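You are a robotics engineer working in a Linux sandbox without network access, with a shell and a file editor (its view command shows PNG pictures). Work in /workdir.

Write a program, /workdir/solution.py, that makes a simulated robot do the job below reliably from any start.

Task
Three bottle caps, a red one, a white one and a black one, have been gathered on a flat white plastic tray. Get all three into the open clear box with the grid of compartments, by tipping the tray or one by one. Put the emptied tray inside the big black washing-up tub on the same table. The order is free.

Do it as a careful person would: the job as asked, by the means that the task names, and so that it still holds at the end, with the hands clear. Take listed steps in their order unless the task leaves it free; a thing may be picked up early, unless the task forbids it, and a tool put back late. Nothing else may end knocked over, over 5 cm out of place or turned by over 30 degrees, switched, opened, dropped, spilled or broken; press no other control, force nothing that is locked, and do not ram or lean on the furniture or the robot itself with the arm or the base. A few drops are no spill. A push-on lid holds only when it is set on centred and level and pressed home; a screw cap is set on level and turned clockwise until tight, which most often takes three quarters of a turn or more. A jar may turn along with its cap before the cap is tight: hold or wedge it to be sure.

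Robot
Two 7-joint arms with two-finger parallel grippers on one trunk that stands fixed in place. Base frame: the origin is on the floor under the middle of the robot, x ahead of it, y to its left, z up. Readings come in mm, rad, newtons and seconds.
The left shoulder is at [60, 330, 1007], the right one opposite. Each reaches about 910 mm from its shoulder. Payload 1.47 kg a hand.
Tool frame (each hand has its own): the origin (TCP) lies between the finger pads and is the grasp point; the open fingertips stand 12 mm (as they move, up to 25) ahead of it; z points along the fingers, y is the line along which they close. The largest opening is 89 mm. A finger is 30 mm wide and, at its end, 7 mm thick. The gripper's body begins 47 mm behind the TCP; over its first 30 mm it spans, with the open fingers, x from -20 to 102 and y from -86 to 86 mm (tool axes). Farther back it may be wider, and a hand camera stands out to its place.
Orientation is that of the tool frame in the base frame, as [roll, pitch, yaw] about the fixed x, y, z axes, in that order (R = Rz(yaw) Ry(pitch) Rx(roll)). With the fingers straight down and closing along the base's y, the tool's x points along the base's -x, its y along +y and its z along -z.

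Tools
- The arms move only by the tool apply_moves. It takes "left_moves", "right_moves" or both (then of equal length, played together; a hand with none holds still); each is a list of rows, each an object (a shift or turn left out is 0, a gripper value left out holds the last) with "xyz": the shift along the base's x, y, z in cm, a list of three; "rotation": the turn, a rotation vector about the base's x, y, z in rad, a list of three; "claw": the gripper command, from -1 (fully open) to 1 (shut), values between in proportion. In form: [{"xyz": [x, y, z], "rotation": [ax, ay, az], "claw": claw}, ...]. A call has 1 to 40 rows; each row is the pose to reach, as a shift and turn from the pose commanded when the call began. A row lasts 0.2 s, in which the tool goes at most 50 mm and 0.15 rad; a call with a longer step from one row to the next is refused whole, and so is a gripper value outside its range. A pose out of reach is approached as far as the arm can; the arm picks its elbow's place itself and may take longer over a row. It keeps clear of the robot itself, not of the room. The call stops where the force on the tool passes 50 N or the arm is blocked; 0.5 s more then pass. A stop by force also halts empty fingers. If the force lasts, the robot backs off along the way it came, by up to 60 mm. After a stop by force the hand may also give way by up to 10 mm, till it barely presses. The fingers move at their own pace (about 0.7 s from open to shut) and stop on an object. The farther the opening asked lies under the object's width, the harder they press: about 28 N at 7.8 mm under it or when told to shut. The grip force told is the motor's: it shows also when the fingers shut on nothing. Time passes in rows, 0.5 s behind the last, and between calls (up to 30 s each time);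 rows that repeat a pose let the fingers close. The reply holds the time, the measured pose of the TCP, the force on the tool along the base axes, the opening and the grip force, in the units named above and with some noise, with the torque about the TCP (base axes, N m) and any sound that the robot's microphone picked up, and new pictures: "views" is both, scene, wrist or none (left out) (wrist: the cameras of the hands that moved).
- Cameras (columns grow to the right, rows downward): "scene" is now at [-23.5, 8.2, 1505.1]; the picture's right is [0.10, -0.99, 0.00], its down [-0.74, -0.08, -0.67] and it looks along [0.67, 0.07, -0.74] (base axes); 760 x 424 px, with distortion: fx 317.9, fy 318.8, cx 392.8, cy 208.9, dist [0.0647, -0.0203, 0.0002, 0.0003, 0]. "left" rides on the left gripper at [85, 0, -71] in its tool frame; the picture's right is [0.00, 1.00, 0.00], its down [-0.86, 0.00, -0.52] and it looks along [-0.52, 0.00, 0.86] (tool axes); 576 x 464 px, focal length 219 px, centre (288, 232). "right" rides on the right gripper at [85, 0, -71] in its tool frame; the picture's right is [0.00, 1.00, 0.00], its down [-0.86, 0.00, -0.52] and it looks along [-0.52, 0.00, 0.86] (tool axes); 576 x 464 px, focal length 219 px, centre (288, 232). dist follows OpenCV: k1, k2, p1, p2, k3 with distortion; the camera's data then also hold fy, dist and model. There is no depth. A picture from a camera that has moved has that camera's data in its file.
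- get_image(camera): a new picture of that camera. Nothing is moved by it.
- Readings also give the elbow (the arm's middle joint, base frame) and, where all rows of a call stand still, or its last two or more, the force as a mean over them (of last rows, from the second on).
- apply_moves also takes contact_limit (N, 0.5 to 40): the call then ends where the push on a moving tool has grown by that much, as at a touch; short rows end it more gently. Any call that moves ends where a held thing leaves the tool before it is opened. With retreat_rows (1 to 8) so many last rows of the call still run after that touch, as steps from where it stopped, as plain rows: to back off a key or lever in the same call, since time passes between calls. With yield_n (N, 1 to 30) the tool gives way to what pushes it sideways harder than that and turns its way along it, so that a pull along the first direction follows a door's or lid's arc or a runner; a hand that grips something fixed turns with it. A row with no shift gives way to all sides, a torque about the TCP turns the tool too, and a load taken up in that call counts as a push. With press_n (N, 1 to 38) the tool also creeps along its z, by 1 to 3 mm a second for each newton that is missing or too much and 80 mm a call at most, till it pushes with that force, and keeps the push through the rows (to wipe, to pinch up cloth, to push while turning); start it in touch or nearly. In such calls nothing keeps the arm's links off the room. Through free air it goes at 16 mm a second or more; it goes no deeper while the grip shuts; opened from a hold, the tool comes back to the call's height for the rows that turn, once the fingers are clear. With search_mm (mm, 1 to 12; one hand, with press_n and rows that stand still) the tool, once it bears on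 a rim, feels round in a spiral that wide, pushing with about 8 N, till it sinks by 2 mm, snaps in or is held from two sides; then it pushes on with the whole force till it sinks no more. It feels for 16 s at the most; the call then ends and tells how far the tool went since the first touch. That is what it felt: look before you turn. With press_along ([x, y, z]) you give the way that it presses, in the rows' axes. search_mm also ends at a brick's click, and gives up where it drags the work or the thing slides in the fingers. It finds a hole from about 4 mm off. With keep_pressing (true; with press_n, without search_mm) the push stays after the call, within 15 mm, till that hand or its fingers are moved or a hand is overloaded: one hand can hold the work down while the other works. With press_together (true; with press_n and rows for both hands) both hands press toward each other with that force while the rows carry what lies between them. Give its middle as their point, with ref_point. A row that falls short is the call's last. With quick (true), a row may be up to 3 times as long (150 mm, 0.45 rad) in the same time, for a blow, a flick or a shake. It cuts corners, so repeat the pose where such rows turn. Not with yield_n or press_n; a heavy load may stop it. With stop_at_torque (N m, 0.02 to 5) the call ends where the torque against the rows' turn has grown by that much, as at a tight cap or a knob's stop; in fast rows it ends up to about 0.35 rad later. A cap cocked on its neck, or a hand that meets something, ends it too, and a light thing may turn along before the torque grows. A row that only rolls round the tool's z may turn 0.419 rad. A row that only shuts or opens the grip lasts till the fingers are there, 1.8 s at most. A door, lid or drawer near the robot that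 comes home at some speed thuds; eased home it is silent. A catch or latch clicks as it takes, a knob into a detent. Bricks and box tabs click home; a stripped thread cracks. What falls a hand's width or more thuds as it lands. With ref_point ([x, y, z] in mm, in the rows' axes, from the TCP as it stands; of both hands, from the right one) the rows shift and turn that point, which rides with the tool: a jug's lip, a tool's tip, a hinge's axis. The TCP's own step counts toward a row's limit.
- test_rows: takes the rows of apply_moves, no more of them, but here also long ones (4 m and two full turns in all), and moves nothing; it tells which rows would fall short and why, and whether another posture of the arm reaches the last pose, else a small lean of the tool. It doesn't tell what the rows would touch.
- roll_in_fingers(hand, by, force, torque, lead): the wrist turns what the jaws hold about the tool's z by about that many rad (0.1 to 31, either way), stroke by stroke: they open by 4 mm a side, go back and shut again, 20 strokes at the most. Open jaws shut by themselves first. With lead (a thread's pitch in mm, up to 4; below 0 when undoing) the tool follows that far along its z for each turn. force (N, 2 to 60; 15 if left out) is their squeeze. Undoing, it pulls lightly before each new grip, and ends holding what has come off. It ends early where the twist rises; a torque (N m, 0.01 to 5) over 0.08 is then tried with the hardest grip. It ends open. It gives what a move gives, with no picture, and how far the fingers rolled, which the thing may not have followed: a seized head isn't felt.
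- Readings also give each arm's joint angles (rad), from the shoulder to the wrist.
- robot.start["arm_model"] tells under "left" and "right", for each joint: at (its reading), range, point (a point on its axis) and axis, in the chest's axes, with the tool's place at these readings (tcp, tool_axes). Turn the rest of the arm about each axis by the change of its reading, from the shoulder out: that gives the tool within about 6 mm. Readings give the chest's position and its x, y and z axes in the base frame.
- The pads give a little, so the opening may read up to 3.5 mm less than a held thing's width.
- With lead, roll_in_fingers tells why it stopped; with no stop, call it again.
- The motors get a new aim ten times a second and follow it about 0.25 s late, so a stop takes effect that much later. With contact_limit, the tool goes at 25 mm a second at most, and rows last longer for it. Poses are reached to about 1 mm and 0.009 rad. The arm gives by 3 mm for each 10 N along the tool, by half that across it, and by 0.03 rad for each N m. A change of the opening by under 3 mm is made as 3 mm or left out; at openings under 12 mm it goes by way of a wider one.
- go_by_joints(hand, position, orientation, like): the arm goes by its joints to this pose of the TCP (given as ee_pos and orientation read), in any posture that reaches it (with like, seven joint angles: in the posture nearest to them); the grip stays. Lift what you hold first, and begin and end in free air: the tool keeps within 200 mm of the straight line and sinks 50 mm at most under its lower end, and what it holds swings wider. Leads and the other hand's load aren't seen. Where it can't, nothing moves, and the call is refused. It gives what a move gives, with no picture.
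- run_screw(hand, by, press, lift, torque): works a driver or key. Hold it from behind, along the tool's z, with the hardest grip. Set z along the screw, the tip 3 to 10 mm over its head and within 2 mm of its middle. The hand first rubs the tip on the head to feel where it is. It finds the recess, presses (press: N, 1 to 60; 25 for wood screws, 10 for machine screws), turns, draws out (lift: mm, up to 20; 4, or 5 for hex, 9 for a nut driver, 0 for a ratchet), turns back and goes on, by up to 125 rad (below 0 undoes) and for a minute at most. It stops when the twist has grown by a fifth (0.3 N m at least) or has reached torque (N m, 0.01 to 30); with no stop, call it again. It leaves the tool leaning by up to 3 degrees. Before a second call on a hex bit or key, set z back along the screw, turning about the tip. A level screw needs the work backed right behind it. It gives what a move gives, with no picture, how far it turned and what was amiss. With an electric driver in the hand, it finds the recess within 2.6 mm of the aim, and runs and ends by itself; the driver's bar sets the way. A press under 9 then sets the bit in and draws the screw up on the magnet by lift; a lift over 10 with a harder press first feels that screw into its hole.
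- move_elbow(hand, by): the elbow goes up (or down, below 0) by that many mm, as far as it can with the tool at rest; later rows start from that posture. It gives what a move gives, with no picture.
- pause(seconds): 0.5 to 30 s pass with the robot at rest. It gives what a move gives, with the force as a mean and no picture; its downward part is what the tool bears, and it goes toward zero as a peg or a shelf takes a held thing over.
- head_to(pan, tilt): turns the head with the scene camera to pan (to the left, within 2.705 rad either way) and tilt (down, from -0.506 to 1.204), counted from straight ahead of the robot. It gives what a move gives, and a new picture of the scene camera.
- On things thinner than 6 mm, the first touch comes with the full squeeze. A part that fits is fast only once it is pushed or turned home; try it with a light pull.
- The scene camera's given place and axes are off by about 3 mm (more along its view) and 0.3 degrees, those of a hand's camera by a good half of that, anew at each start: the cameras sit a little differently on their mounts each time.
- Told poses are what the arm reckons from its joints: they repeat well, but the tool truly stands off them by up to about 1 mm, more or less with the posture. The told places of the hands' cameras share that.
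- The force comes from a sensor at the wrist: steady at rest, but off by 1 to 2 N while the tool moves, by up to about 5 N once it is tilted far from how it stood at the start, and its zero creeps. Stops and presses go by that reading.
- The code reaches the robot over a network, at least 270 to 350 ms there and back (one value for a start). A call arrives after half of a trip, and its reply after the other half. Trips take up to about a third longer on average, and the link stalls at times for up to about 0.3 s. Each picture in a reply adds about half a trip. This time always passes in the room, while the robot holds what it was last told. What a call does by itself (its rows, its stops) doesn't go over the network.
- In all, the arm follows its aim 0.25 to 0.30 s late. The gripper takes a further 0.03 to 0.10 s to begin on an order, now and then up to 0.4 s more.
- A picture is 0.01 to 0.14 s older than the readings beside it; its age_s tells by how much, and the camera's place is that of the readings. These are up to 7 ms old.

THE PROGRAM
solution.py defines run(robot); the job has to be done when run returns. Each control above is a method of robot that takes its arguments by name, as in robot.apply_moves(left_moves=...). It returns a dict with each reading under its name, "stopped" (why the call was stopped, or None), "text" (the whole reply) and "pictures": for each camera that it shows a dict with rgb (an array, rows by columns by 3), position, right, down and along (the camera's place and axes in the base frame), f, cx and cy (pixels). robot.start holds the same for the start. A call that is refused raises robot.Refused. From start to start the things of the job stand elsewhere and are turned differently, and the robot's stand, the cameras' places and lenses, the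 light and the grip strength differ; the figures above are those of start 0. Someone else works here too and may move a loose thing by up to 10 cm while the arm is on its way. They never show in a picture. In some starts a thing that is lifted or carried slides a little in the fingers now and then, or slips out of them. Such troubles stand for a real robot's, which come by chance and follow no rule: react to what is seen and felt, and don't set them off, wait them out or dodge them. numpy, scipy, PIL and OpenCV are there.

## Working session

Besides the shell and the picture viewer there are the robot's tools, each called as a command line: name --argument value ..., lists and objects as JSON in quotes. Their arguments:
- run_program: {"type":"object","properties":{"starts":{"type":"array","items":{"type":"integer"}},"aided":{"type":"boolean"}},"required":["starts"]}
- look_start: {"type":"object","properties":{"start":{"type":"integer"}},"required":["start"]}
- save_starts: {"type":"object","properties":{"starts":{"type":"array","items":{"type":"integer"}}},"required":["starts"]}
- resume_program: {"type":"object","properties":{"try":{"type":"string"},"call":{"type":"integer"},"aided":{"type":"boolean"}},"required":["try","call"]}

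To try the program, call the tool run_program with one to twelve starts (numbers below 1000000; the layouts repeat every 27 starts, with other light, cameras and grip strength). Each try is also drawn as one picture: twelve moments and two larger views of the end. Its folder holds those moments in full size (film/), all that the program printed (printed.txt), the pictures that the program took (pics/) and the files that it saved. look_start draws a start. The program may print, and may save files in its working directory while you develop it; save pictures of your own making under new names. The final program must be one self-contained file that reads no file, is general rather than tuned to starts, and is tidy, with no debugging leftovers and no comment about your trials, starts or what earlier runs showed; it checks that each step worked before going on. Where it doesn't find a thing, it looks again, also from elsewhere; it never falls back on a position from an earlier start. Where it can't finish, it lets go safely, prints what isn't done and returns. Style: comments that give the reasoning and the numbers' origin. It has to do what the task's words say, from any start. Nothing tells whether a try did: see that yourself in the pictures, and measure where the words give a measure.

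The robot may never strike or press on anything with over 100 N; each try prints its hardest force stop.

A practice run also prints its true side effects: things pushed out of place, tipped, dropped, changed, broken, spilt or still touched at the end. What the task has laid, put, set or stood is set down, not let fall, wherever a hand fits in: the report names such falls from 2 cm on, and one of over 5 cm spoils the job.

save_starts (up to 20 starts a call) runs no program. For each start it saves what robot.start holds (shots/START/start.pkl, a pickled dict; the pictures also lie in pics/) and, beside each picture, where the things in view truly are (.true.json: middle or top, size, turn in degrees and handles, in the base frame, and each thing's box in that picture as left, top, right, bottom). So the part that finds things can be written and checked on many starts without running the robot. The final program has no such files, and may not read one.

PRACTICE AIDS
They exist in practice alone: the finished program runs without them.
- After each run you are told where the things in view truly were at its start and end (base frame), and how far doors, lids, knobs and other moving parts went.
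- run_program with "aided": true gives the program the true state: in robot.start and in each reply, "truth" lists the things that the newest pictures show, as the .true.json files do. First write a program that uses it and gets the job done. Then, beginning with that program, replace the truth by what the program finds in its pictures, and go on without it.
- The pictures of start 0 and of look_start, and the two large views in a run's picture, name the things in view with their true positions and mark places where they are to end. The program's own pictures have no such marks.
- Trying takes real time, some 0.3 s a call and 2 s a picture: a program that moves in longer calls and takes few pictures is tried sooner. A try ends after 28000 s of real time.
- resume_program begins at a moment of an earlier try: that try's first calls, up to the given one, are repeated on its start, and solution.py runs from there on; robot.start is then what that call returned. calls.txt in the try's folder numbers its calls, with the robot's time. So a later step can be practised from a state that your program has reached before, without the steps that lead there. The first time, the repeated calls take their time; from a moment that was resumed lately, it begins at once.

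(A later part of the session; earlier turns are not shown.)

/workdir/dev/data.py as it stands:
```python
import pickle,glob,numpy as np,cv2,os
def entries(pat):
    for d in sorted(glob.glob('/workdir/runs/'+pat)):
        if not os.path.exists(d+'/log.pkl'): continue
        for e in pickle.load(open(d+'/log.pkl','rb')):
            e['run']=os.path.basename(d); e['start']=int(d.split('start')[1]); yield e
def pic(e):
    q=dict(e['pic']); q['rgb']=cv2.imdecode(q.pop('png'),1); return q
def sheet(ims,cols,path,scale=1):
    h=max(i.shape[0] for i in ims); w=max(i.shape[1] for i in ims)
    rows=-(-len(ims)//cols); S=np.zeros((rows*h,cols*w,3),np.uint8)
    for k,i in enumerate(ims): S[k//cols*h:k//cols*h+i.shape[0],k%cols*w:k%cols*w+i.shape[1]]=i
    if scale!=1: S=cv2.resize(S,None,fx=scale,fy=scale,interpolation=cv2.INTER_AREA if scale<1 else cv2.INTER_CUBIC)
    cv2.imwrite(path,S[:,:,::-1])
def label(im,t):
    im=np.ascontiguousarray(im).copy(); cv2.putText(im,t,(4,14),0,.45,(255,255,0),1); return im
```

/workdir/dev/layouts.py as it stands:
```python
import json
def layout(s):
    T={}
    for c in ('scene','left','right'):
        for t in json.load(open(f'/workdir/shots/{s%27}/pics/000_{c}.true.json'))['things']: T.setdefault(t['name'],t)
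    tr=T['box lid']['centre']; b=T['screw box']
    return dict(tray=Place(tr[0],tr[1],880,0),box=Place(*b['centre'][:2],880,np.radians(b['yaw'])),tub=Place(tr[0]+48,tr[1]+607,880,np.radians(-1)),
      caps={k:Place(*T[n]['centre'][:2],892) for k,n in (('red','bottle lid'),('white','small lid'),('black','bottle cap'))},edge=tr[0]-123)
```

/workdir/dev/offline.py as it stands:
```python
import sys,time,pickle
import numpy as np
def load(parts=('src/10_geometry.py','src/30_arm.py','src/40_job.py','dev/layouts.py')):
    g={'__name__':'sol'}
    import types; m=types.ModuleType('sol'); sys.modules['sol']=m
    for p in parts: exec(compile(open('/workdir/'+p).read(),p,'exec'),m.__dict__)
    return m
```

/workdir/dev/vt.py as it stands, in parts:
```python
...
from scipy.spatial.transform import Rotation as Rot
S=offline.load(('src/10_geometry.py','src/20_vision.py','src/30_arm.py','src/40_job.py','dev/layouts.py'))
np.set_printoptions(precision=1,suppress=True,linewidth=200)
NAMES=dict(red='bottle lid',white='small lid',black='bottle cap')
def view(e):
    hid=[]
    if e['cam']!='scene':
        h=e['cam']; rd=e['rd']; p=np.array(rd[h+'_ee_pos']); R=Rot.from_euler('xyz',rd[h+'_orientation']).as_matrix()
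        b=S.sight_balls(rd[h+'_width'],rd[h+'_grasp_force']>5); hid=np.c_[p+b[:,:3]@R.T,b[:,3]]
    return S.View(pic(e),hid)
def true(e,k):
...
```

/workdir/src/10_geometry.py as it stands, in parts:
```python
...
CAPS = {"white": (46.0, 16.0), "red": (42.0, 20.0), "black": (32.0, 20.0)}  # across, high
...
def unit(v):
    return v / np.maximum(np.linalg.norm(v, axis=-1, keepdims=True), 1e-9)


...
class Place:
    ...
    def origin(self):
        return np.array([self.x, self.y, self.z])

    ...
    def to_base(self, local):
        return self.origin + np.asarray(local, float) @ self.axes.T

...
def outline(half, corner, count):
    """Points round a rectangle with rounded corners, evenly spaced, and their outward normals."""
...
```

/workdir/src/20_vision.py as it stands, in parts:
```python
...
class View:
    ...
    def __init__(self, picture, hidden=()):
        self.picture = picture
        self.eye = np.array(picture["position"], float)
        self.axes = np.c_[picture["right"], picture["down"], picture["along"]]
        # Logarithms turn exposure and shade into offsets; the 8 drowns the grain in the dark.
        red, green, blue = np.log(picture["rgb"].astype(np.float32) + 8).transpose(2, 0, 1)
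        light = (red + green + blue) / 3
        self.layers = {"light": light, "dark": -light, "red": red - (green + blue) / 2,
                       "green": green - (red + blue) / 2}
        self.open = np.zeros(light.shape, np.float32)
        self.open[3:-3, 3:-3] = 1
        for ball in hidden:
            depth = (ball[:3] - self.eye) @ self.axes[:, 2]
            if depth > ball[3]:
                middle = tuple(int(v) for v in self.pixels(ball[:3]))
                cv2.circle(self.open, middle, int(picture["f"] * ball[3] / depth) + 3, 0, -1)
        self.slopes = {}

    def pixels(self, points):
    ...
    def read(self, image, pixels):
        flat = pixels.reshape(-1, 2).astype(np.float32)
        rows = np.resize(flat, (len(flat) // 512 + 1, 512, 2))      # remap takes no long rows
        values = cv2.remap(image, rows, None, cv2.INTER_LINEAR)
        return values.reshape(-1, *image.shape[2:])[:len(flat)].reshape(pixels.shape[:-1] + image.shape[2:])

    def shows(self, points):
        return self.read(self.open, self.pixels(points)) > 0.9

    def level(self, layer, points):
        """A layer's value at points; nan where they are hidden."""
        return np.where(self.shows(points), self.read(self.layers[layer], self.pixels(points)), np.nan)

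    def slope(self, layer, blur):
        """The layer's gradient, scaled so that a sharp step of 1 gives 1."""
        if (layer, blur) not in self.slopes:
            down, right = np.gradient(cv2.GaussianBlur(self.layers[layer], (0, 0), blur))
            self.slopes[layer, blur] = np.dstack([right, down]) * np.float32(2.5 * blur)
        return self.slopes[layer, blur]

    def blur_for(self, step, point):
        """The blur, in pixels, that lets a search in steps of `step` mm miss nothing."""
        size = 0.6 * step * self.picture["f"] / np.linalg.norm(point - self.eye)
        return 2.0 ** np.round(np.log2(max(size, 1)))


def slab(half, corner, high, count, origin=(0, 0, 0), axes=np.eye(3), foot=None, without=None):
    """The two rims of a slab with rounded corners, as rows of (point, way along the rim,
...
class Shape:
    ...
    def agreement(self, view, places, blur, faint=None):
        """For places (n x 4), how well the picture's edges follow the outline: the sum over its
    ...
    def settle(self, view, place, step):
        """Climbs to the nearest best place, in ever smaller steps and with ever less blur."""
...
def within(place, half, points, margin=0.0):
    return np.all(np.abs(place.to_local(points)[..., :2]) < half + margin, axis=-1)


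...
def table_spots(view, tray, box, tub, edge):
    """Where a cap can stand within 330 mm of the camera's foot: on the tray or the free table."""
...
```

View /workdir/pics/trayrect.png

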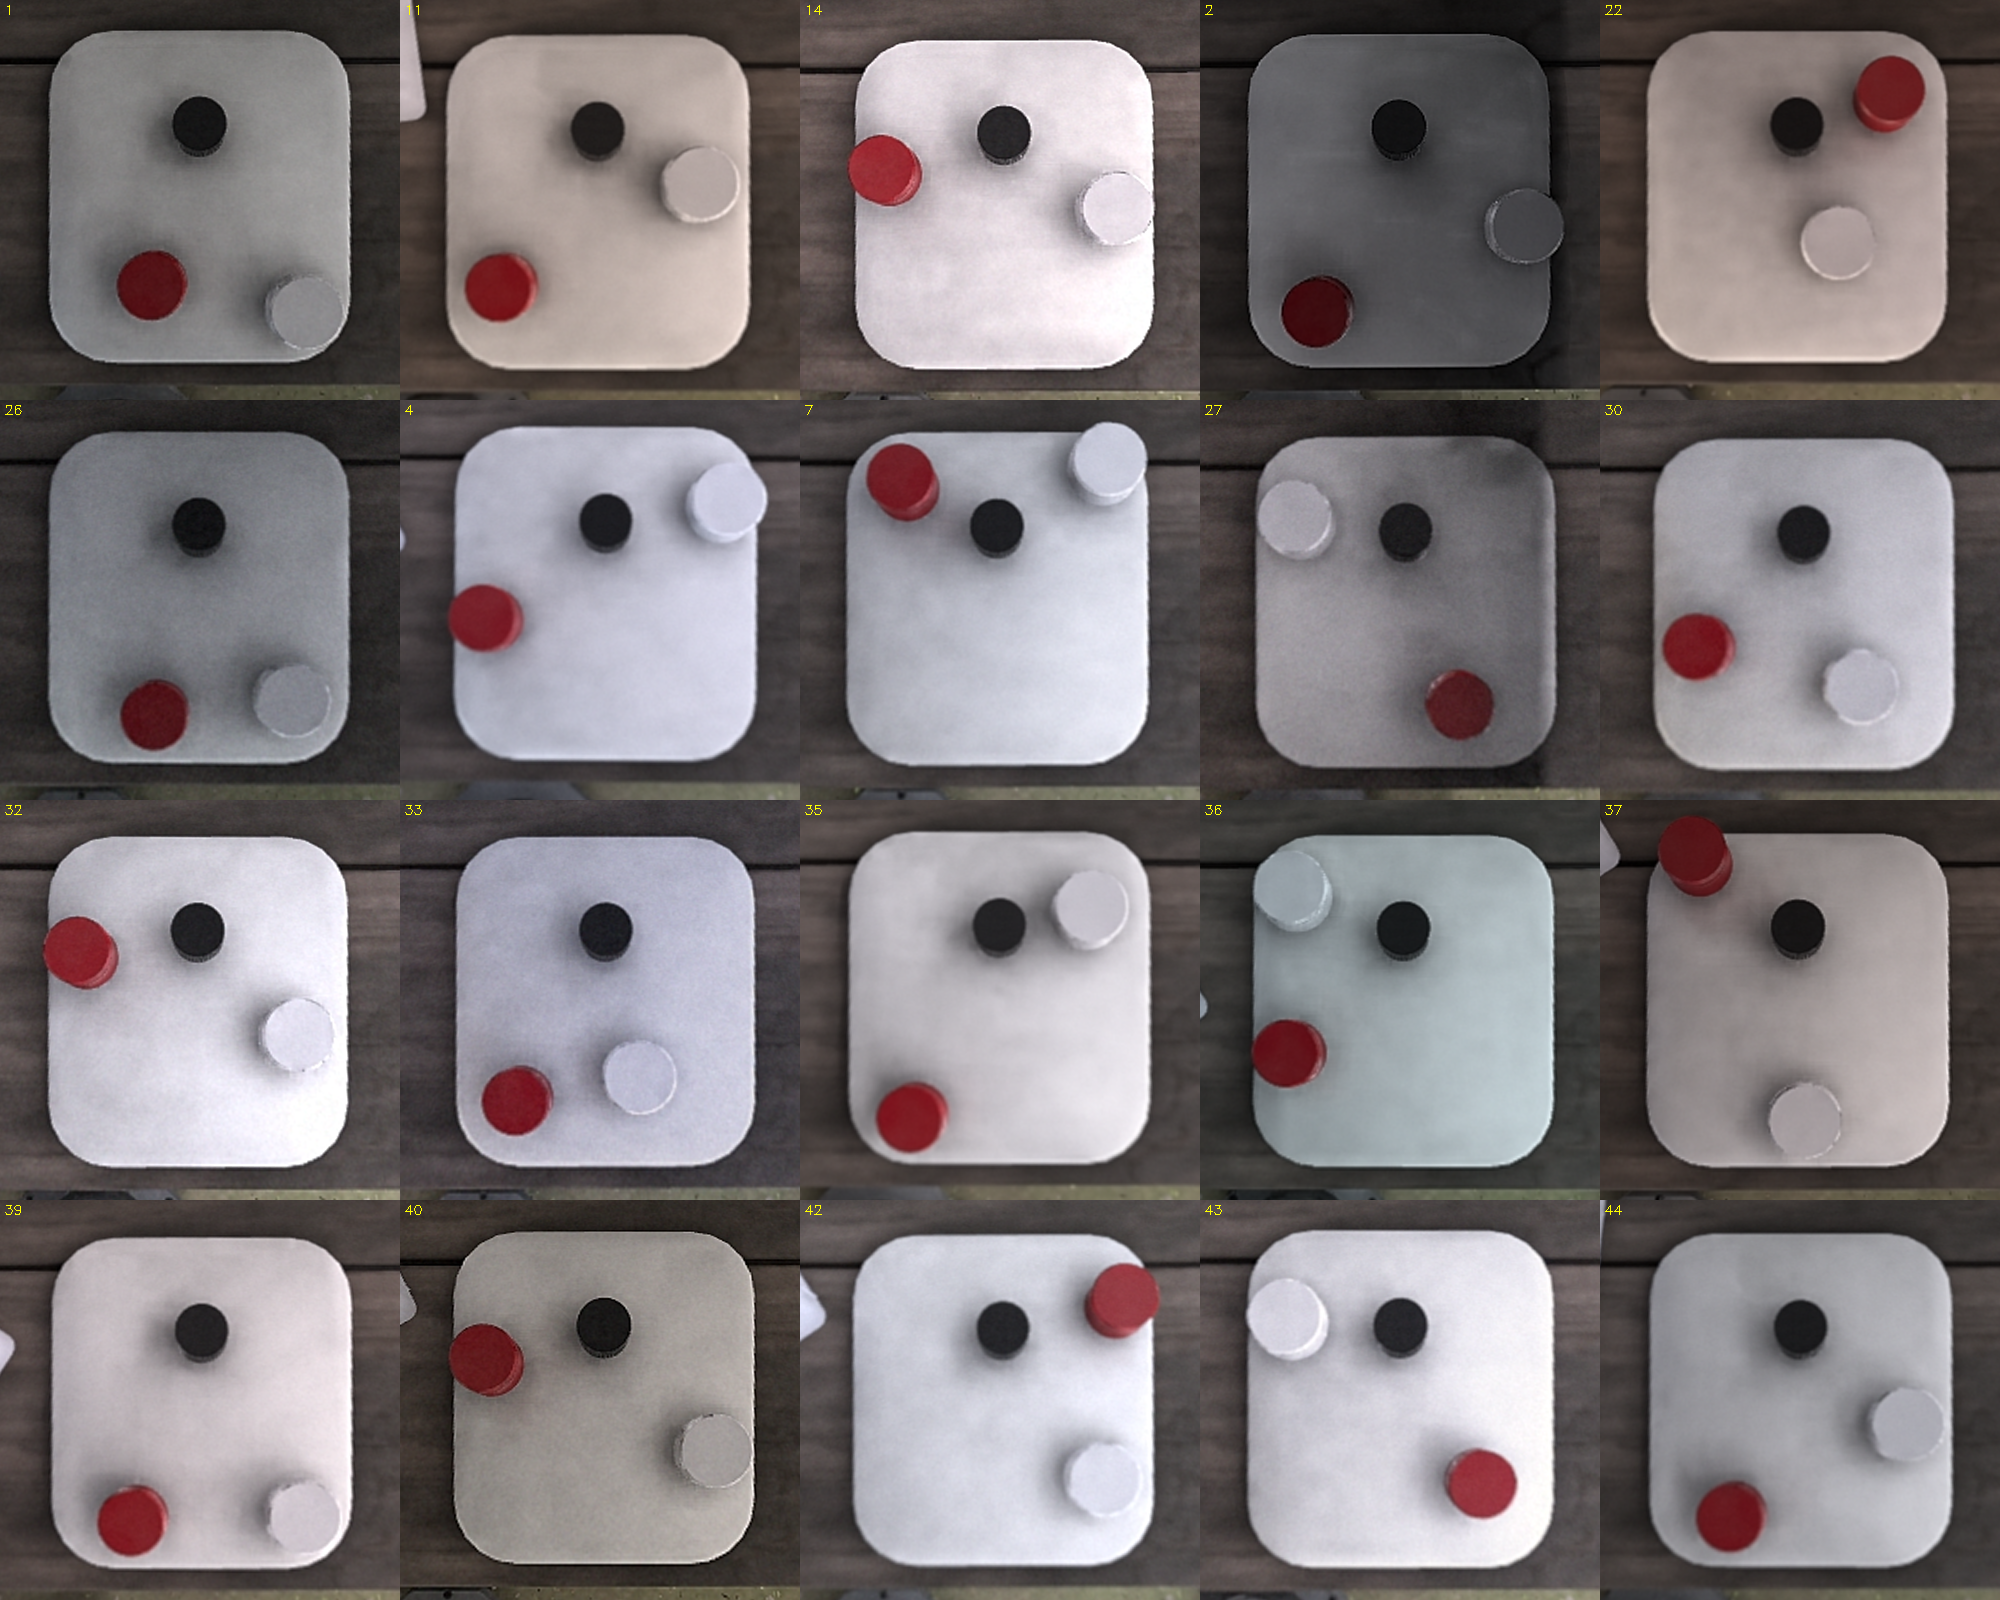

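```bash
cd /workdir && cat > /tmp/u2.py <<'EOF'
import sys; sys.path.insert(0,'/workdir/dev')
from vt import *
what=sys.argv[1]
def arr(p): return np.array([p.x,p.y,p.z,p.yaw])
E=[e for e in entries('01[12]_*') if e['cam']=='right' and (e['why'][0]=='look_down_at' or (what!='tray' and e['why'][0]=='take_cap'))]
if what!='tray': E=[e for e in E if not S.within(true(e,'box'),S.BOX_HALF,true(e,what).origin) and view(e).shows(true(e,what).origin+[0,0,18])]
V=[view(e) for e in E]
if what=='tray':
    q=np.array([103,93,40,12.,103,93]); mk=lambda q:S.Shape(S.slab(q[:2],q[2],q[3],64,foot=q[4:6]),'light',np.pi)
else:
    a,h=S.CAPS[what]; q=np.array([a/2,h,a/2]); mk=lambda q:S.Shape(S.slab([q[0]]*2,q[0],q[1],32,foot=np.array([q[2]]*2)),{'red':'red','black':'dark'}[what],0,0.2)
P=[mk(q).settle(v,arr(true(e,what)),3) for e,v in zip(E,V)]
def tot(q):
    sh=mk(q); return np.mean([(lambda a:a[0][0]/a[1][0])(sh.agreement(v,p[None],1.,0.8)) for e,v,p in zip(E,V,P)])
for rnd in range(4):
    best=tot(q)
    for st in (2,1,.5):
        for _ in range(2):
          for i in range(len(q)):
            for d in(-st,st):
                r=q.copy(); r[i]+=d; t=tot(r)
                if t>best: best,q=t,r
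    sh=mk(q); P=[sh.settle(v,p,2) for p,v in zip(P,V)]
    D=np.array([p-arr(true(e,what)) for p,e in zip(P,E)]); D[:,3]=np.degrees(D[:,3]); print(rnd,round(best,3),q,D.mean(0),D.std(0))
print([ (e['start'],round(float((lambda a:a[0][0]/a[1][0])(sh.agreement(v,p[None],v.blur_for(2.5,p[:3])))),2)) for e,v,p in zip(E,V,P)])
EOF
python3 /tmp/u2.py tray; python3 /tmp/u2.py red; python3 /tmp/u2.py black
```

```text
0 0.702 [103.5  94.   40.5  12.  103.   93. ] [ 0.7 -0.1  0.   0.1] [2.1 1.9 0.  0.2]
1 0.708 [103.5  94.   40.   12.  103.   93. ] [ 0.7 -0.1  0.   0.1] [2.  1.9 0.  0.2]
2 0.71 [103.5  94.   40.5  12.5 103.   93. ] [ 0.6 -0.1  0.   0.1] [2.  1.9 0.  0.2]
3 0.711 [103.5  94.   40.5  12.5 103.   93. ] [ 0.6 -0.1  0.   0.1] [2.  1.9 0.  0.2]
[(1, 0.99), (1, 0.99), (1, 0.99), (11, 0.99), (11, 0.99), (11, 0.98), (14, 0.95), (14, 0.97), (14, 0.96), (2, 0.94), (2, 0.99), (2, 0.89), (22, 0.99), (22, 0.99), (22, 0.98), (26, 0.99), (26, 0.99), (26, 0.99), (4, 0.9), (4, 0.99), (4, 0.98), (7, 0.93), (7, 0.99), (7, 0.99), (7, 0.98), (27, 0.99), (30, 0.99), (32, 0.96), (33, 0.99), (35, 0.99), (36, 0.98), (37, 0.94), (39, 0.99), (40, 0.97), (42, 0.95), (43, 0.94), (44, 0.99)]
0 0.449 [19. 22. 18.] [ 1.7 -0.6  0.   0. ] [2.3 2.4 0.  0. ]
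1 0.566 [19. 22. 18.] [ 1.7 -0.6  0.   0. ] [2.3 2.4 0.  0. ]
2 0.566 [19. 22. 18.] [ 1.7 -0.6  0.   0. ] [2.3 2.4 0.  0. ]
3 0.566 [19. 22. 18.] [ 1.7 -0.6  0.   0. ] [2.3 2.4 0.  0. ]
[(1, 0.96), (1, 0.97), (1, 0.96), (11, 0.93), (11, 0.92), (11, 0.96), (14, 0.93), (14, 0.96), (14, 0.97), (2, 0.93), (2, 0.92), (2, 0.96), (22, 0.94), (22, 0.96), (22, 0.96), (22, 0.95), (22, 0.98), (26, 0.95), (26, 0.96), (26, 0.96), (4, 0.91), (4, 0.9), (4, 0.96), (4, 0.95), (4, 0.96), (7, 0.94), (7, 0.97), (7, 0.97), (27, 0.85), (30, 0.92), (32, 0.93), (33, 0.94), (35, 0.94), (36, 0.93), (37, 0.93), (39, 0.94), (40, 0.93), (42, 0.9), (43, 0.91), (44, 0.94)]
0 0.704 [15.5 20.  15. ] [1. 0. 0. 0.] [1.9 1.8 0.  0. ]
1 0.709 [15.5 20.  15. ] [1. 0. 0. 0.] [1.9 1.8 0.  0. ]
2 0.709 [15.5 20.  15. ] [1. 0. 0. 0.] [1.9 1.8 0.  0. ]
3 0.709 [15.5 20.  15. ] [1. 0. 0. 0.] [1.9 1.8 0.  0. ]
[(1, 0.97), (1, 0.97), (1, 0.97), (1, 0.98), (11, 0.95), (11, 0.98), (11, 0.92), (11, 0.98), (14, 0.97), (14, 0.99), (14, 0.98), (14, 0.98), (2, 0.95), (2, 0.97), (2, 0.96), (2, 0.98), (22, 0.95), (22, 0.97), (22, 0.96), (22, 0.97), (22, 0.98), (22, 0.99), (26, 0.96), (26, 0.96), (26, 0.97), (26, 0.99), (4, 0.96), (4, 0.97), (4, 0.98), (4, 0.98), (4, 0.99), (4, 0.99), (7, 0.97), (7, 0.97), (7, 0.99), (7, 0.97), (7, 0.99), (27, 0.95), (30, 0.96), (32, 0.97), (33, 0.97), (35, 0.94), (36, 0.97), (37, 0.97), (39, 0.96), (40, 0.98), (42, 0.95), (43, 0.96), (44, 0.95)]
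```

```bash
cd /workdir && cat > /tmp/u3.py <<'EOF'
import sys; sys.path.insert(0,'/workdir/dev')
from vt import *
ims=[]
for e in entries('01[12]_*'):
    if e['cam']=='right' and e['why'][0] in('look_down_at','take_cap'):
        v=view(e); t=true(e,'white')
        if S.within(true(e,'box'),S.BOX_HALF,t.origin): continue
        a=np.arange(40,-40,-1/3.);A,B=np.meshgrid(a,a,indexing='ij')
        L=np.stack([A,B,0*A+16],-1); m=v.pixels(t.to_base(L)).astype(np.float32)
        im=cv2.remap(v.picture['rgb'],m,None,cv2.INTER_CUBIC).astype(float)
        c=np.median(im[90:150,90:150].reshape(-1,3),0); im=np.clip(170+ (im/c-1)*500,0,255).astype(np.uint8)
        ims.append(label(im,f"{e['start']} {e['n']} {e['why'][0][:4]}"))
print(len(ims))
sheet(ims[:32],8,'/workdir/pics/whiterect.png')
EOF
python3 /tmp/u3.py; grep -h '"small lid"' -A25 shots/0/pics/000_right.true.json | head -40
```

```text
30
{"time_s": 0.0, "things": [{"name": "bottle lid", "centre": [547.0, -302.0, 902.0], "size": [42.0, 42.0, 20.0], "yaw": 88.0, "tilt": 0, "foot_top_z": [892.0, 912.0], "box": [230, 270, 253, 292]}, {"name": "screw box", "centre": [740.0, -40.0, 899.0], "size": [215.0, 149.0, 38.0], "yaw": 6.0, "tilt": 0, "foot_top_z": [880.0, 918.0], "box": [327, 303, 387, 372]}, {"name": "small lid", "centre": [659.0, -204.0, 900.0], "size": [46.0, 46.0, 16.0], "yaw": 162.0, "tilt": 0, "foot_top_z": [892.0, 908.0], "box": [281, 308, 301, 327]}, {"name": "bottle cap", "centre": [650.0, -270.0, 902.0], "size": [32.0, 32.0, 20.0], "yaw": -90.0, "tilt": 0, "foot_top_z": [892.0, 912.0], "box": [253, 307, 269, 324]}, {"name": "box lid", "centre": [610.0, -270.0, 886.0], "size": [184.0, 204.0, 12.0], "yaw": -90.0, "tilt": 0, "foot_top_z": [880.0, 892.0], "box": [211, 257, 306, 329]}, {"name": "wash tub",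 "top": [658.0, 337.0, 884.0], "size": [292.0, 229.0], "yaw": -91.0}, {"name": "screw box latch", "centre": [731.0, 51.0, 1085.0], "handles": [[732.0, 46.0, 1097.0]], "moves": "turns", "axis": [-1.0, -0.1, 0.0], "pivot": [731.0, 56.0, 1067.0], "now": 62.0, "shut_open": [0.0, 100.0]}, {"name": "screw box lid", "centre": [731.0, 50.0, 991.0], "handles": [[731.0, 55.0, 1063.0]], "moves": "turns", "axis": [-1.0, -0.1, 0.0], "pivot": [733.0, 35.0, 918.0], "now": 96.0, "shut_open": [0.0, 100.0], "box": [389, 374, 413, 404]}]}
```

View /workdir/pics/whiterect.png

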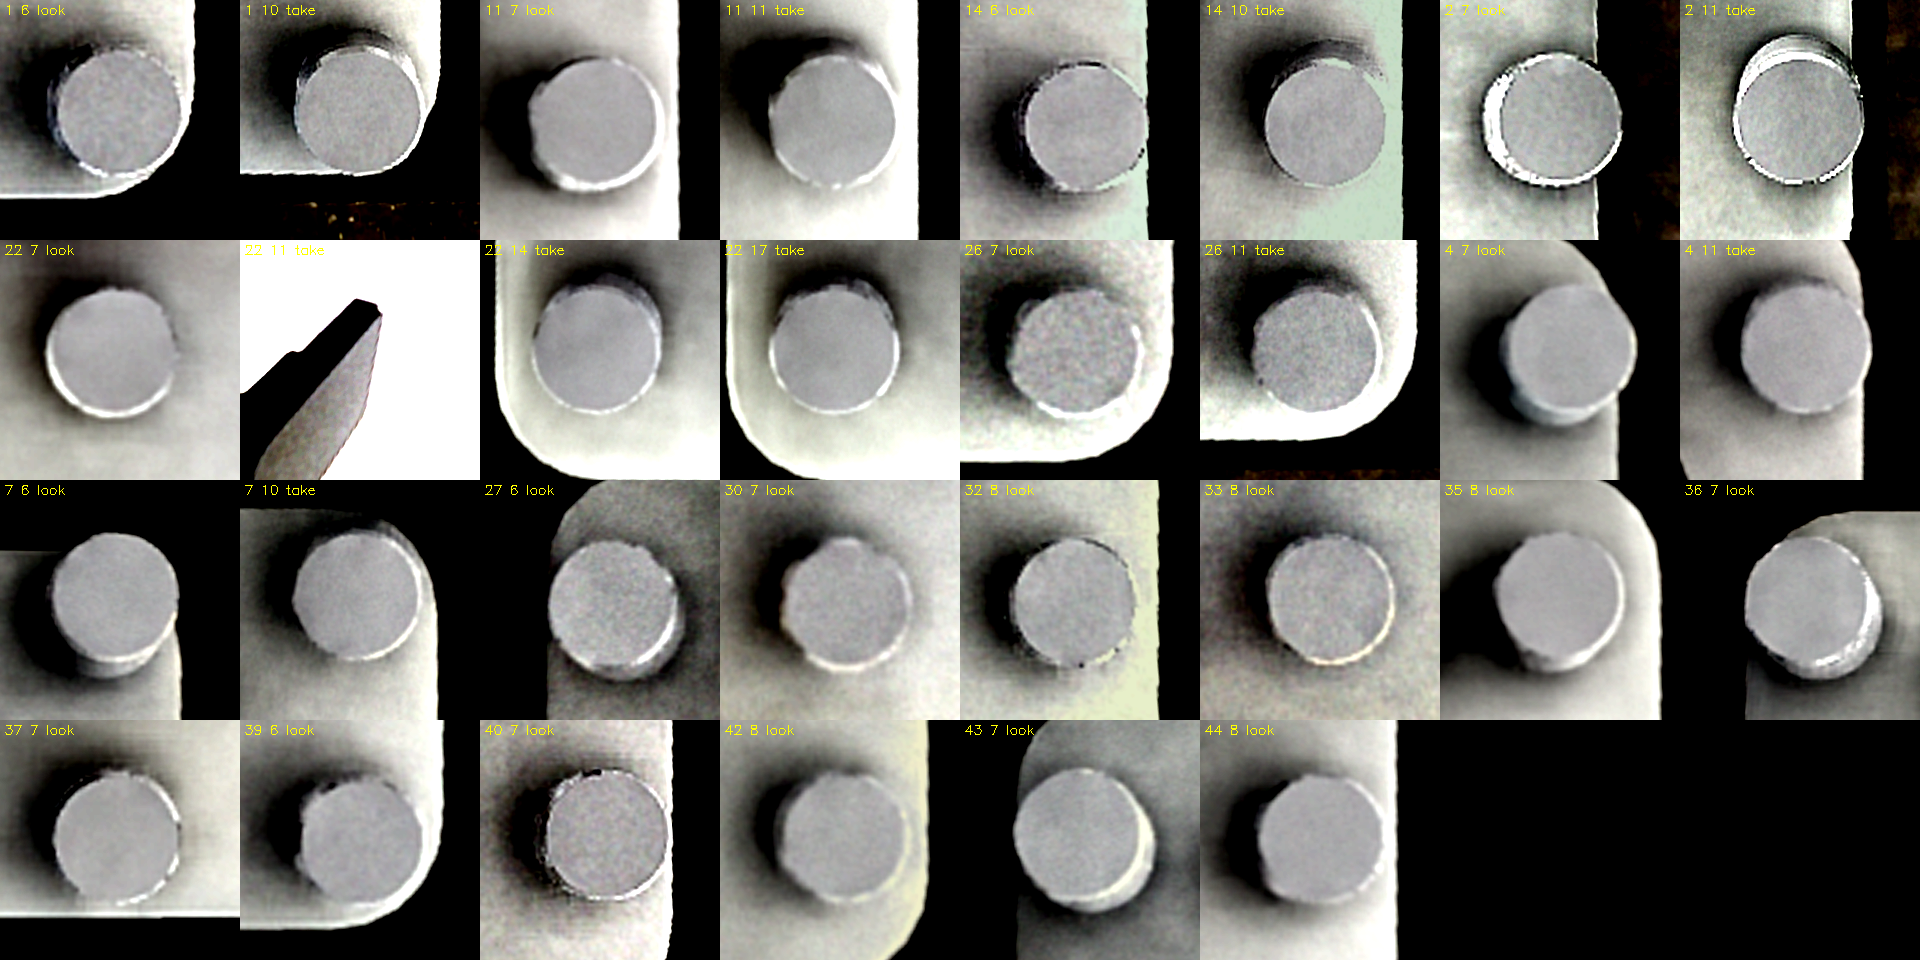

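```bash
cd /workdir && cat > /tmp/u4.py <<'EOF'
import sys; sys.path.insert(0,'/workdir/dev')
from vt import *
E=[e for e in entries('01[12]_*') if e['cam']=='right' and e['why'][0] in('look_down_at','take_cap')]
ring=S.outline(np.ones(2),1.,32)[0]
def scores(v,spots,r,blur,faint):
    at=spots[:,None]+[0,0,16]+r*ring; px=v.pixels(at); way=S.unit(v.pixels(at+np.cross(S.UP,ring))-px)
    s=v.read(v.slope('light',blur),px); rad=s[...,0]*way[...,1]-s[...,1]*way[...,0]; n=(s**2).sum(-1)
    return ((2*rad**2-n)/(n+faint**2)*v.read(v.open,px)).mean(1)
res={}
for e in E[::2]:
    v=view(e); tray,box,tub,edge=(true(e,k) for k in('tray','box','tub','edge')); t=true(e,'white')
    sp=S.table_spots(v,tray,box,tub,edge); L=v.level('light',sp+[0,0,16]); tb=np.nanmedian(L[sp[:,2]<881]); sp=sp[L>tb+0.3]
    sp=np.vstack([sp+[a,b,0] for a in(0,2) for b in(0,2)])
    near=np.linalg.norm(sp[:,:2]-t.origin[:2],axis=1)<9; there=not S.within(box,S.BOX_HALF,t.origin) and near.any()
    for key in [(r,b,f) for r in(19.5,20.5,21.5,23) for b in(1.,2.) for f in(.01,.03)]:
        s=scores(v,sp,*key); res.setdefault(key,[]).append((s[near].max() if there else np.nan,s[~near].max(),*( (sp[near][s[near].argmax()]-t.origin)[:2] if there else [np.nan]*2)))
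np.set_printoptions(precision=2)
for k,a in res.items():
    a=np.array(a); print(k,'true',np.sort(a[:,0])[:4],np.nanmedian(a[:,0]).round(2),'false',np.sort(a[:,1])[-3:],np.nanmean(a[:,2:],0),np.nanstd(a[:,2:],0))
EOF
time python3 /tmp/u4.py
```

```text
(19.5, 1.0, 0.01) true [0.66 0.67 0.68 0.72] 0.74 false [0.56 0.57 0.57] [1.44 0.19] [1.77 1.8 ]
(19.5, 1.0, 0.03) true [0.52 0.58 0.58 0.59] 0.67 false [0.47 0.48 0.5 ] [1.57 0.32] [1.72 1.89]
(19.5, 2.0, 0.01) true [0.61 0.69 0.71 0.72] 0.77 false [0.63 0.67 0.68] [1.44 0.45] [2.25 2.61]
(19.5, 2.0, 0.03) true [0.55 0.59 0.65 0.67] 0.7 false [0.57 0.57 0.62] [1.31 0.32] [2.47 2.31]
(20.5, 1.0, 0.01) true [0.64 0.68 0.7  0.7 ] 0.79 false [0.57 0.58 0.59] [1.71 0.05] [2.3  2.37]
(20.5, 1.0, 0.03) true [0.57 0.58 0.63 0.65] 0.72 false [0.48 0.48 0.58] [1.44 0.05] [2.06 2.33]
(20.5, 2.0, 0.01) true [0.63 0.67 0.7  0.7 ] 0.76 false [0.69 0.69 0.7 ] [ 0.51 -0.61] [2.4 2.9]
(20.5, 2.0, 0.03) true [0.57 0.62 0.64 0.65] 0.69 false [0.59 0.6  0.69] [0.77 0.05] [2.38 2.87]
(21.5, 1.0, 0.01) true [0.59 0.61 0.66 0.67] 0.71 false [0.59 0.59 0.65] [1.17 0.32] [2.15 2.59]
(21.5, 1.0, 0.03) true [0.57 0.58 0.59 0.59] 0.68 false [0.48 0.49 0.61] [0.91 0.19] [2.16 2.52]
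(21.5, 2.0, 0.01) true [0.6  0.63 0.66 0.68] 0.74 false [0.7  0.72 0.77] [ 0.64 -1.28] [2.6  2.89]
(21.5, 2.0, 0.03) true [0.56 0.58 0.59 0.61] 0.71 false [0.59 0.6  0.74] [ 0.91 -1.15] [2.37 2.84]
(23, 1.0, 0.01) true [0.61 0.64 0.69 0.69] 0.74 false [0.6  0.61 0.67] [1.31 0.19] [3.76 2.54]
(23, 1.0, 0.03) true [0.54 0.6  0.6  0.6 ] 0.63 false [0.5  0.53 0.55] [ 1.31 -0.48] [3.76 2.81]
(23, 2.0, 0.01) true [0.62 0.63 0.65 0.67] 0.75 false [0.7  0.77 0.79] [ 0.24 -1.28] [4.33 2.41]
(23, 2.0, 0.03) true [0.58 0.6  0.61 0.62] 0.66 false [0.58 0.65 0.72] [ 0.37 -1.41] [4.22 2.15]
real	0m42.507s
user	0m36.808s
sys	0m6.826s
```

```bash
cd /workdir && cat > /tmp/u5.py <<'EOF'
import sys; sys.path.insert(0,'/workdir/dev')
from vt import *
E=[e for e in entries('01[12]_*') if e['cam']=='right' and e['why'][0] in('look_down_at','take_cap')]
ring=S.outline(np.ones(2),1.,24)[0]
def samples(v,spots,rs,blur):
    im=cv2.GaussianBlur(v.layers['light'],(0,0),blur)
    return np.stack([v.read(im,v.pixels(spots[:,None]+[0,0,16]+r*ring)) for r in rs],1)
res={}
for e in E[::2]:
    v=view(e); tray,box,tub,edge=(true(e,k) for k in('tray','box','tub','edge')); t=true(e,'white')
    sp=S.table_spots(v,tray,box,tub,edge); L=v.level('light',sp+[0,0,16]); tb=np.nanmedian(L[sp[:,2]<881]); sp=sp[L>tb+0.3]
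    sp=np.vstack([sp+[a,b,0] for a in(0,2) for b in(0,2)])
    near=np.linalg.norm(sp[:,:2]-t.origin[:2],axis=1)<9; there=not S.within(box,S.BOX_HALF,t.origin) and near.any()
    for blur in(.6,1.):
      A=samples(v,sp,(6,12,17,21,22.5,24),blur); m=A[:,:3].mean((1,2),keepdims=True); D=np.abs(A-m)
      rough=np.sqrt((D[:,:3]**2).mean((1,2))); out=D[:,3:].max(1)
      D2=np.abs(A[:,3:]-A[:,2:3]).max(1); r2=np.sqrt(((A[:,2]-A[:,1])**2).mean(1))
      for nm,o,r in(('mean',out,rough),('local',D2,r2)):
        for t0 in(.005,.015):
          for k in(2,4):
            s=(o**2/(o**2+(t0+k*r[:,None])**2)).mean(1)
            res.setdefault((blur,nm,t0,k),[]).append((s[near].max() if there else np.nan,s[~near].max(),*( (sp[near][s[near].argmax()]-t.origin)[:2] if there else [np.nan]*2)))
np.set_printoptions(precision=2)
for k,a in res.items():
    a=np.array(a); print(k,'true',np.sort(a[:,0])[:4],np.nanmedian(a[:,0]).round(2),'false',np.sort(a[:,1])[-3:],np.nanmean(a[:,2:],0),np.nanstd(a[:,2:],0))
EOF
time python3 /tmp/u5.py
```

```text
(0.6, 'mean', 0.005, 2) true [0.81 0.89 0.9  0.93] 0.95 false [0.73 0.73 0.75] [1.44 0.05] [1.98 2.44]
(0.6, 'mean', 0.005, 4) true [0.63 0.8  0.81 0.81] 0.89 false [0.62 0.63 0.64] [ 1.44 -0.08] [1.98 2.44]
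(0.6, 'mean', 0.015, 2) true [0.76 0.86 0.86 0.88] 0.92 false [0.7  0.71 0.71] [1.44 0.05] [1.98 2.44]
(0.6, 'mean', 0.015, 4) true [0.6  0.76 0.77 0.77] 0.86 false [0.62 0.62 0.63] [ 1.44 -0.08] [1.98 2.44]
(0.6, 'local', 0.005, 2) true [0.88 0.9  0.9  0.92] 0.94 false [0.67 0.69 0.76] [1.17 0.59] [2.11 2.21]
(0.6, 'local', 0.005, 4) true [0.73 0.76 0.81 0.82] 0.87 false [0.59 0.6  0.68] [1.17 0.59] [2.11 2.21]
(0.6, 'local', 0.015, 2) true [0.83 0.84 0.87 0.88] 0.91 false [0.63 0.65 0.73] [1.17 0.59] [2.11 2.21]
(0.6, 'local', 0.015, 4) true [0.68 0.72 0.78 0.79] 0.84 false [0.59 0.6  0.66] [1.04 0.45] [2.33 2.35]
(1.0, 'mean', 0.005, 2) true [0.78 0.87 0.88 0.92] 0.94 false [0.74 0.74 0.76] [ 1.31 -0.08] [2.02 2.37]
(1.0, 'mean', 0.005, 4) true [0.6  0.75 0.76 0.81] 0.86 false [0.63 0.65 0.65] [ 1.44 -0.21] [1.98 2.37]
(1.0, 'mean', 0.015, 2) true [0.73 0.82 0.83 0.87] 0.91 false [0.71 0.71 0.74] [ 1.31 -0.08] [2.02 2.37]
(1.0, 'mean', 0.015, 4) true [0.57 0.71 0.73 0.75] 0.83 false [0.62 0.63 0.64] [ 1.44 -0.08] [1.98 2.44]
(1.0, 'local', 0.005, 2) true [0.87 0.89 0.89 0.92] 0.93 false [0.68 0.69 0.78] [0.91 0.05] [1.86 1.81]
(1.0, 'local', 0.005, 4) true [0.74 0.78 0.79 0.8 ] 0.86 false [0.59 0.62 0.7 ] [ 0.77 -0.21] [2.08 1.85]
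(1.0, 'local', 0.015, 2) true [0.82 0.82 0.84 0.85] 0.89 false [0.65 0.67 0.74] [ 0.91 -0.08] [1.86 2.37]
(1.0, 'local', 0.015, 4) true [0.69 0.73 0.74 0.74] 0.82 false [0.58 0.62 0.68] [ 0.77 -0.21] [2.08 1.85]
real	0m10.080s
user	0m9.448s
sys	0m1.329s
```

```bash
cd /workdir && ls runs/009_start4 runs/009_start4/pics | head -80; cat > /tmp/u6.py <<'EOF'
import sys; sys.path.insert(0,'/workdir/dev')
from vt import *
for e in entries('009_start4'):
    print(e['n'],e['cam'],e['why'],{k:(e['truth'][n]['centre'],e['truth'][n]['tilt']) for k,n in NAMES.items() if n in e['truth']})
EOF
python3 /tmp/u6.py
```

```text
runs/009_start4:
calls.txt
film
film.png
log.pkl
log.txt
pics
printed.txt
solution.py

runs/009_start4/pics:
000_left.json
000_left.png
000_right.json
000_right.png
000_scene.json
000_scene.png
005_scene.json
005_scene.png
008_right.json
008_right.png
012_right.json
012_right.png
025_right.json
025_right.png
031_right.json
031_right.png
038_right.json
038_right.png
048_right.json
048_right.png
052_right.json
052_right.png
062_right.json
062_right.png
066_right.json
066_right.png
076_right.json
076_right.png
079_right.json
079_right.png
091_right.json
091_right.png
094_right.json
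094_right.png
104_right.json
104_right.png
107_right.json
107_right.png
117_right.json
117_right.png
127_right.json
127_right.png
130_right.json
130_right.png
139_right.json
139_right.png
143_right.json
143_right.png
152_right.json
152_right.png
156_right.json
156_right.png
165_right.json
165_right.png
168_right.json
168_right.png
178_right.json
178_right.png
181_right.json
181_right.png
190_right.json
190_right.png
193_right.json
193_right.png
202_right.json
202_right.png
209_scene.json
209_scene.png
4 scene ['survey'] {'red': ([593.0, -149.0, 902.0], 0), 'white': ([664.0, -292.0, 900.0], 0), 'black': ([650.0, -220.0, 902.0], 0)}
7 right ['look_down_at', 'look_at_tray'] {'red': ([593.0, -149.0, 902.0], 0), 'white': ([664.0, -292.0, 900.0], 0), 'black': ([650.0, -220.0, 902.0], 0)}
10 right ['take_cap', 'move_cap'] {'red': ([593.0, -149.0, 902.0], 0), 'white': ([664.0, -292.0, 900.0], 0), 'black': ([650.0, -220.0, 902.0], 0)}
20 right ['put_cap', 'move_cap'] {'red': ([593.0, -149.0, 902.0], 0), 'white': ([718.0, -6.0, 952.0], 0), 'black': ([650.0, -220.0, 902.0], 0)}
25 right ['put_cap', 'move_cap'] {'red': ([593.0, -149.0, 902.0], 0), 'white': ([710.0, -3.0, 897.0], 12), 'black': ([650.0, -220.0, 902.0], 0)}
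30 right ['take_cap', 'move_cap'] {'red': ([593.0, -149.0, 902.0], 0), 'white': ([710.0, -3.0, 897.0], 12), 'black': ([650.0, -220.0, 902.0], 0)}
38 right ['look_down_at', 'search_cap', 'move_cap'] {'red': ([591.0, -145.0, 902.0], 0), 'white': ([710.0, -3.0, 897.0], 12), 'black': ([650.0, -220.0, 902.0], 0)}
41 right ['take_cap', 'move_cap'] {'red': ([591.0, -145.0, 902.0], 0), 'white': ([710.0, -3.0, 897.0], 12), 'black': ([650.0, -220.0, 902.0], 0)}
49 right ['look_down_at', 'search_cap', 'move_cap'] {'red': ([592.0, -197.0, 902.0], 180), 'white': ([710.0, -3.0, 897.0], 12), 'black': ([650.0, -220.0, 902.0], 0)}
52 right ['take_cap', 'move_cap'] {'red': ([592.0, -197.0, 902.0], 180), 'white': ([710.0, -3.0, 897.0], 12), 'black': ([650.0, -220.0, 902.0], 0)}
60 right ['look_down_at', 'search_cap', 'move_cap'] {'red': ([572.0, -178.0, 913.0], 90), 'white': ([710.0, -3.0, 897.0], 12), 'black': ([650.0, -220.0, 902.0], 0)}
63 right ['take_cap', 'move_cap'] {'red': ([572.0, -178.0, 913.0], 90), 'white': ([710.0, -3.0, 897.0], 12), 'black': ([650.0, -220.0, 902.0], 0)}
72 right ['look_down_at', 'search_cap', 'move_cap'] {'red': ([560.0, -147.0, 902.0], 0), 'white': ([710.0, -3.0, 897.0], 12), 'black': ([647.0, -217.0, 902.0], 0)}
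75 right ['take_cap', 'move_cap'] {'red': ([560.0, -147.0, 902.0], 0), 'white': ([710.0, -3.0, 897.0], 12), 'black': ([647.0, -217.0, 902.0], 0)}
83 right ['look_down_at', 'search_cap', 'move_cap'] {'red': ([543.0, -223.0, 902.0], 180), 'white': ([710.0, -3.0, 897.0], 12), 'black': ([647.0, -217.0, 902.0], 0)}
86 right ['take_cap', 'move_cap'] {'red': ([543.0, -223.0, 902.0], 180), 'white': ([710.0, -3.0, 897.0], 12), 'black': ([647.0, -217.0, 902.0], 0)}
94 right ['take_cap', 'move_cap'] {'red': ([546.0, -213.0, 902.0], 180), 'white': ([710.0, -3.0, 897.0], 12), 'black': ([647.0, -217.0, 902.0], 0)}
102 right ['look_down_at', 'search_cap', 'move_cap'] {'red': ([546.0, -213.0, 902.0], 180), 'white': ([710.0, -3.0, 897.0], 12), 'black': ([634.0, -217.0, 902.0], 180)}
105 right ['take_cap', 'move_cap'] {'red': ([546.0, -213.0, 902.0], 180), 'white': ([710.0, -3.0, 897.0], 12), 'black': ([634.0, -217.0, 902.0], 180)}
113 right ['look_down_at', 'search_cap', 'move_cap'] {'red': ([546.0, -213.0, 902.0], 180), 'white': ([710.0, -3.0, 897.0], 12), 'black': ([657.0, -168.0, 902.0], 180)}
116 right ['take_cap', 'move_cap'] {'red': ([546.0, -213.0, 902.0], 180), 'white': ([710.0, -3.0, 897.0], 12), 'black': ([657.0, -168.0, 902.0], 180)}
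124 right ['look_down_at', 'search_cap', 'move_cap'] {'red': ([546.0, -213.0, 902.0], 180), 'white': ([710.0, -3.0, 897.0], 12), 'black': ([667.0, -190.0, 902.0], 0)}
128 right ['take_cap', 'move_cap'] {'red': ([546.0, -213.0, 902.0], 180), 'white': ([710.0, -3.0, 897.0], 12), 'black': ([667.0, -190.0, 902.0], 0)}
136 right ['look_down_at', 'search_cap', 'move_cap'] {'red': ([546.0, -213.0, 902.0], 180), 'white': ([710.0, -3.0, 897.0], 12), 'black': ([656.0, -199.0, 902.0], 0)}
139 right ['take_cap', 'move_cap'] {'red': ([546.0, -213.0, 902.0], 180), 'white': ([710.0, -3.0, 897.0], 12), 'black': ([656.0, -199.0, 902.0], 0)}
147 right ['look_down_at', 'search_cap', 'move_cap'] {'red': ([546.0, -213.0, 902.0], 180), 'white': ([710.0, -3.0, 897.0], 12), 'black': ([644.0, -194.0, 902.0], 0)}
150 right ['take_cap', 'move_cap'] {'red': ([546.0, -213.0, 902.0], 180), 'white': ([710.0, -3.0, 897.0], 12), 'black': ([644.0, -194.0, 902.0], 0)}
158 right ['look_down_at', 'look_at_tray', 'bring_tray_to_edge', 'move_tray'] {'red': ([546.0, -213.0, 902.0], 180), 'white': ([710.0, -3.0, 897.0], 12), 'black': ([643.0, -191.0, 908.0], 90)}
161 right ['slide_tray', 'bring_tray_to_edge', 'move_tray'] {'red': ([546.0, -213.0, 902.0], 180), 'white': ([710.0, -3.0, 897.0], 12), 'black': ([643.0, -191.0, 908.0], 90)}
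169 right ['look_down_at', 'look_at_tray', 'bring_tray_to_edge', 'move_tray'] {'red': ([471.0, -211.0, 902.0], 180), 'white': ([710.0, -3.0, 897.0], 12), 'black': ([572.0, -194.0, 908.0], 90)}
175 scene ['take_tray', 'move_tray'] {'red': ([471.0, -211.0, 902.0], 180), 'white': ([710.0, -3.0, 897.0], 12), 'black': ([572.0, -194.0, 908.0], 90)}
```

```bash
cd /workdir && cp src/20_vision.py /tmp/20_vision_log.py && python3 - <<'EOF'
s=open('src/20_vision.py').read()
old=s[s.index("        # Logarithms turn exposure"):s.index("        self.open = np.zeros(light.shape")]
new='''        red, green, blue = picture["rgb"].astype(np.float32).transpose(2, 0, 1) + 8   # 8 drowns the grain
        light = (red + green + blue) / 3
        # Edges are found in the plain values, in which blur does not shift them. Levels are
        # compared as logarithms, which turn exposure and shade into offsets.
        self.plain = {"light": light, "dark": -light, "red": red - (green + blue) / 2}
        self.layers = {"light": np.log(light), "red": np.log(red / np.sqrt(green * blue)),
                       "green": np.log(green / np.sqrt(red * blue))}
'''
s=s.replace(old,new)
s=s.replace('''            down, right = np.gradient(cv2.GaussianBlur(self.layers[layer], (0, 0), blur))
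            self.slopes[layer, blur] = np.dstack([right, down]) * np.float32(2.5 * blur)''','''            down, right = np.gradient(cv2.GaussianBlur(self.plain[layer], (0, 0), blur))
            around = cv2.GaussianBlur(self.plain["light"], (0, 0), 3 * blur + 2)
            self.slopes[layer, blur] = np.dstack([right, down]) * (np.float32(2.5 * blur) / around[..., None])''')
open('src/20_vision.py','w').write(s)
EOF
(python3 /tmp/u2.py tray; python3 /tmp/u2.py red; python3 /tmp/u2.py black) | cut -c1-400
```

```text
0 0.664 [104.  94.  40.  11. 103.  93.] [ 0.8 -0.2  0.   0.1] [2.  1.9 0.  0.2]
1 0.673 [104.   94.5  40.5  11.  103.   93. ] [ 0.8 -0.1  0.   0.1] [2.  1.9 0.  0.2]
2 0.673 [104.   94.5  40.5  11.  103.   93. ] [ 0.8 -0.1  0.   0.1] [2.  1.9 0.  0.2]
3 0.673 [104.   94.5  40.5  11.  103.   93. ] [ 0.8 -0.1  0.   0.1] [2.  1.9 0.  0.2]
[(1, 0.99), (1, 0.99), (1, 0.99), (11, 0.98), (11, 0.98), (11, 0.98), (14, 0.96), (14, 0.98), (14, 0.97), (2, 0.94), (2, 0.99), (2, 0.87), (22, 0.99), (22, 0.99), (22, 0.98), (26, 0.99), (26, 0.99), (26, 0.98), (4, 0.91), (4, 0.98), (4, 0.98), (7, 0.93), (7, 0.99), (7, 0.99), (7, 0.98), (27, 0.98), (30, 0.99), (32, 0.97), (33, 0.98), (35, 0.99), (36, 0.98), (37, 0.94), (39, 0.99), (40, 0.98), (42,
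0 0.363 [19.  21.5 18.5] [ 1.4 -0.6  0.   0. ] [2.2 2.3 0.  0. ]
1 0.423 [19.  21.5 18.5] [ 1.4 -0.6  0.   0. ] [2.2 2.3 0.  0. ]
2 0.423 [19.  21.5 18.5] [ 1.4 -0.6  0.   0. ] [2.2 2.3 0.  0. ]
3 0.423 [19.  21.5 18.5] [ 1.4 -0.6  0.   0. ] [2.2 2.3 0.  0. ]
[(1, 0.91), (1, 0.93), (1, 0.91), (11, 0.88), (11, 0.83), (11, 0.89), (14, 0.91), (14, 0.94), (14, 0.94), (2, 0.87), (2, 0.85), (2, 0.92), (22, 0.87), (22, 0.93), (22, 0.88), (22, 0.88), (22, 0.93), (26, 0.89), (26, 0.92), (26, 0.92), (4, 0.89), (4, 0.86), (4, 0.93), (4, 0.89), (4, 0.91), (7, 0.89), (7, 0.93), (7, 0.94), (27, 0.81), (30, 0.88), (32, 0.9), (33, 0.88), (35, 0.9), (36, 0.91), (37, 0.
0 0.648 [15.5 20.  15. ] [1. 0. 0. 0.] [2.  1.8 0.  0. ]
1 0.651 [15.5 20.  15. ] [1. 0. 0. 0.] [2.  1.8 0.  0. ]
2 0.651 [15.5 20.  15. ] [1. 0. 0. 0.] [2.  1.8 0.  0. ]
3 0.651 [15.5 20.  15. ] [1. 0. 0. 0.] [2.  1.8 0.  0. ]
[(1, 0.96), (1, 0.96), (1, 0.95), (1, 0.97), (11, 0.94), (11, 0.97), (11, 0.91), (11, 0.97), (14, 0.96), (14, 0.98), (14, 0.97), (14, 0.97), (2, 0.93), (2, 0.96), (2, 0.95), (2, 0.97), (22, 0.94), (22, 0.96), (22, 0.95), (22, 0.96), (22, 0.97), (22, 0.98), (26, 0.95), (26, 0.95), (26, 0.96), (26, 0.97), (4, 0.95), (4, 0.96), (4, 0.97), (4, 0.97), (4, 0.98), (4, 0.98), (7, 0.96), (7, 0.96), (7, 0.9
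```

```bash
cd /workdir && python3 /tmp/t6.py box & python3 /tmp/t6.py tub > /tmp/tub.txt; wait; cat /tmp/tub.txt
```

```text
0 0.493 [108.   72.5 104.5  71.5  75.   37.  108.  150.   11.   36.5  37.   -7.5]
[1.1 1.  0.  0.2] [2.  2.  0.  0.4]
1 0.576 [108.   72.5 105.   71.5  75.   38.  108.  147.5  10.   37.   38.   -7.5]
[1.4 1.  0.  0.1] [2.1 2.3 0.  0.5]
2 0.578 [108.   72.5 105.   71.5  74.5  38.  108.  147.5  10.   37.   38.   -7. ]
[1.5 1.1 0.  0.1] [2.1 2.2 0.  0.5]
3 0.578 [108.   72.5 105.5  71.5  74.5  38.  108.  147.5  10.   37.   38.   -7. ]
[1.6 1.1 0.  0.1] [2.  2.2 0.  0.5]
0 1.661 [145.  165.5  44.5 132.5 108.  133.  136.  164.   45.  137.5]
[0.2 2.3 0.  0.5] [3.1 3.7 0.  0.7]
1 1.907 [140.  166.   34.  135.5 108.  132.5 136.  165.5  48.5 137.5]
[-0.1  3.1  0.   0.4] [3.1 3.9 0.  0.7]
2 1.94 [138.  167.   33.5 136.5 107.5 133.5 136.  166.5  50.5 138. ]
[-0.4  2.5  0.   0.4] [3.1 4.  0.  0.8]
3 1.925 [138.  167.   33.5 136.5 107.  133.5 136.  167.   52.  138. ]
[-0.6  2.7  0.   0.3] [3.  4.1 0.  0.8]
```

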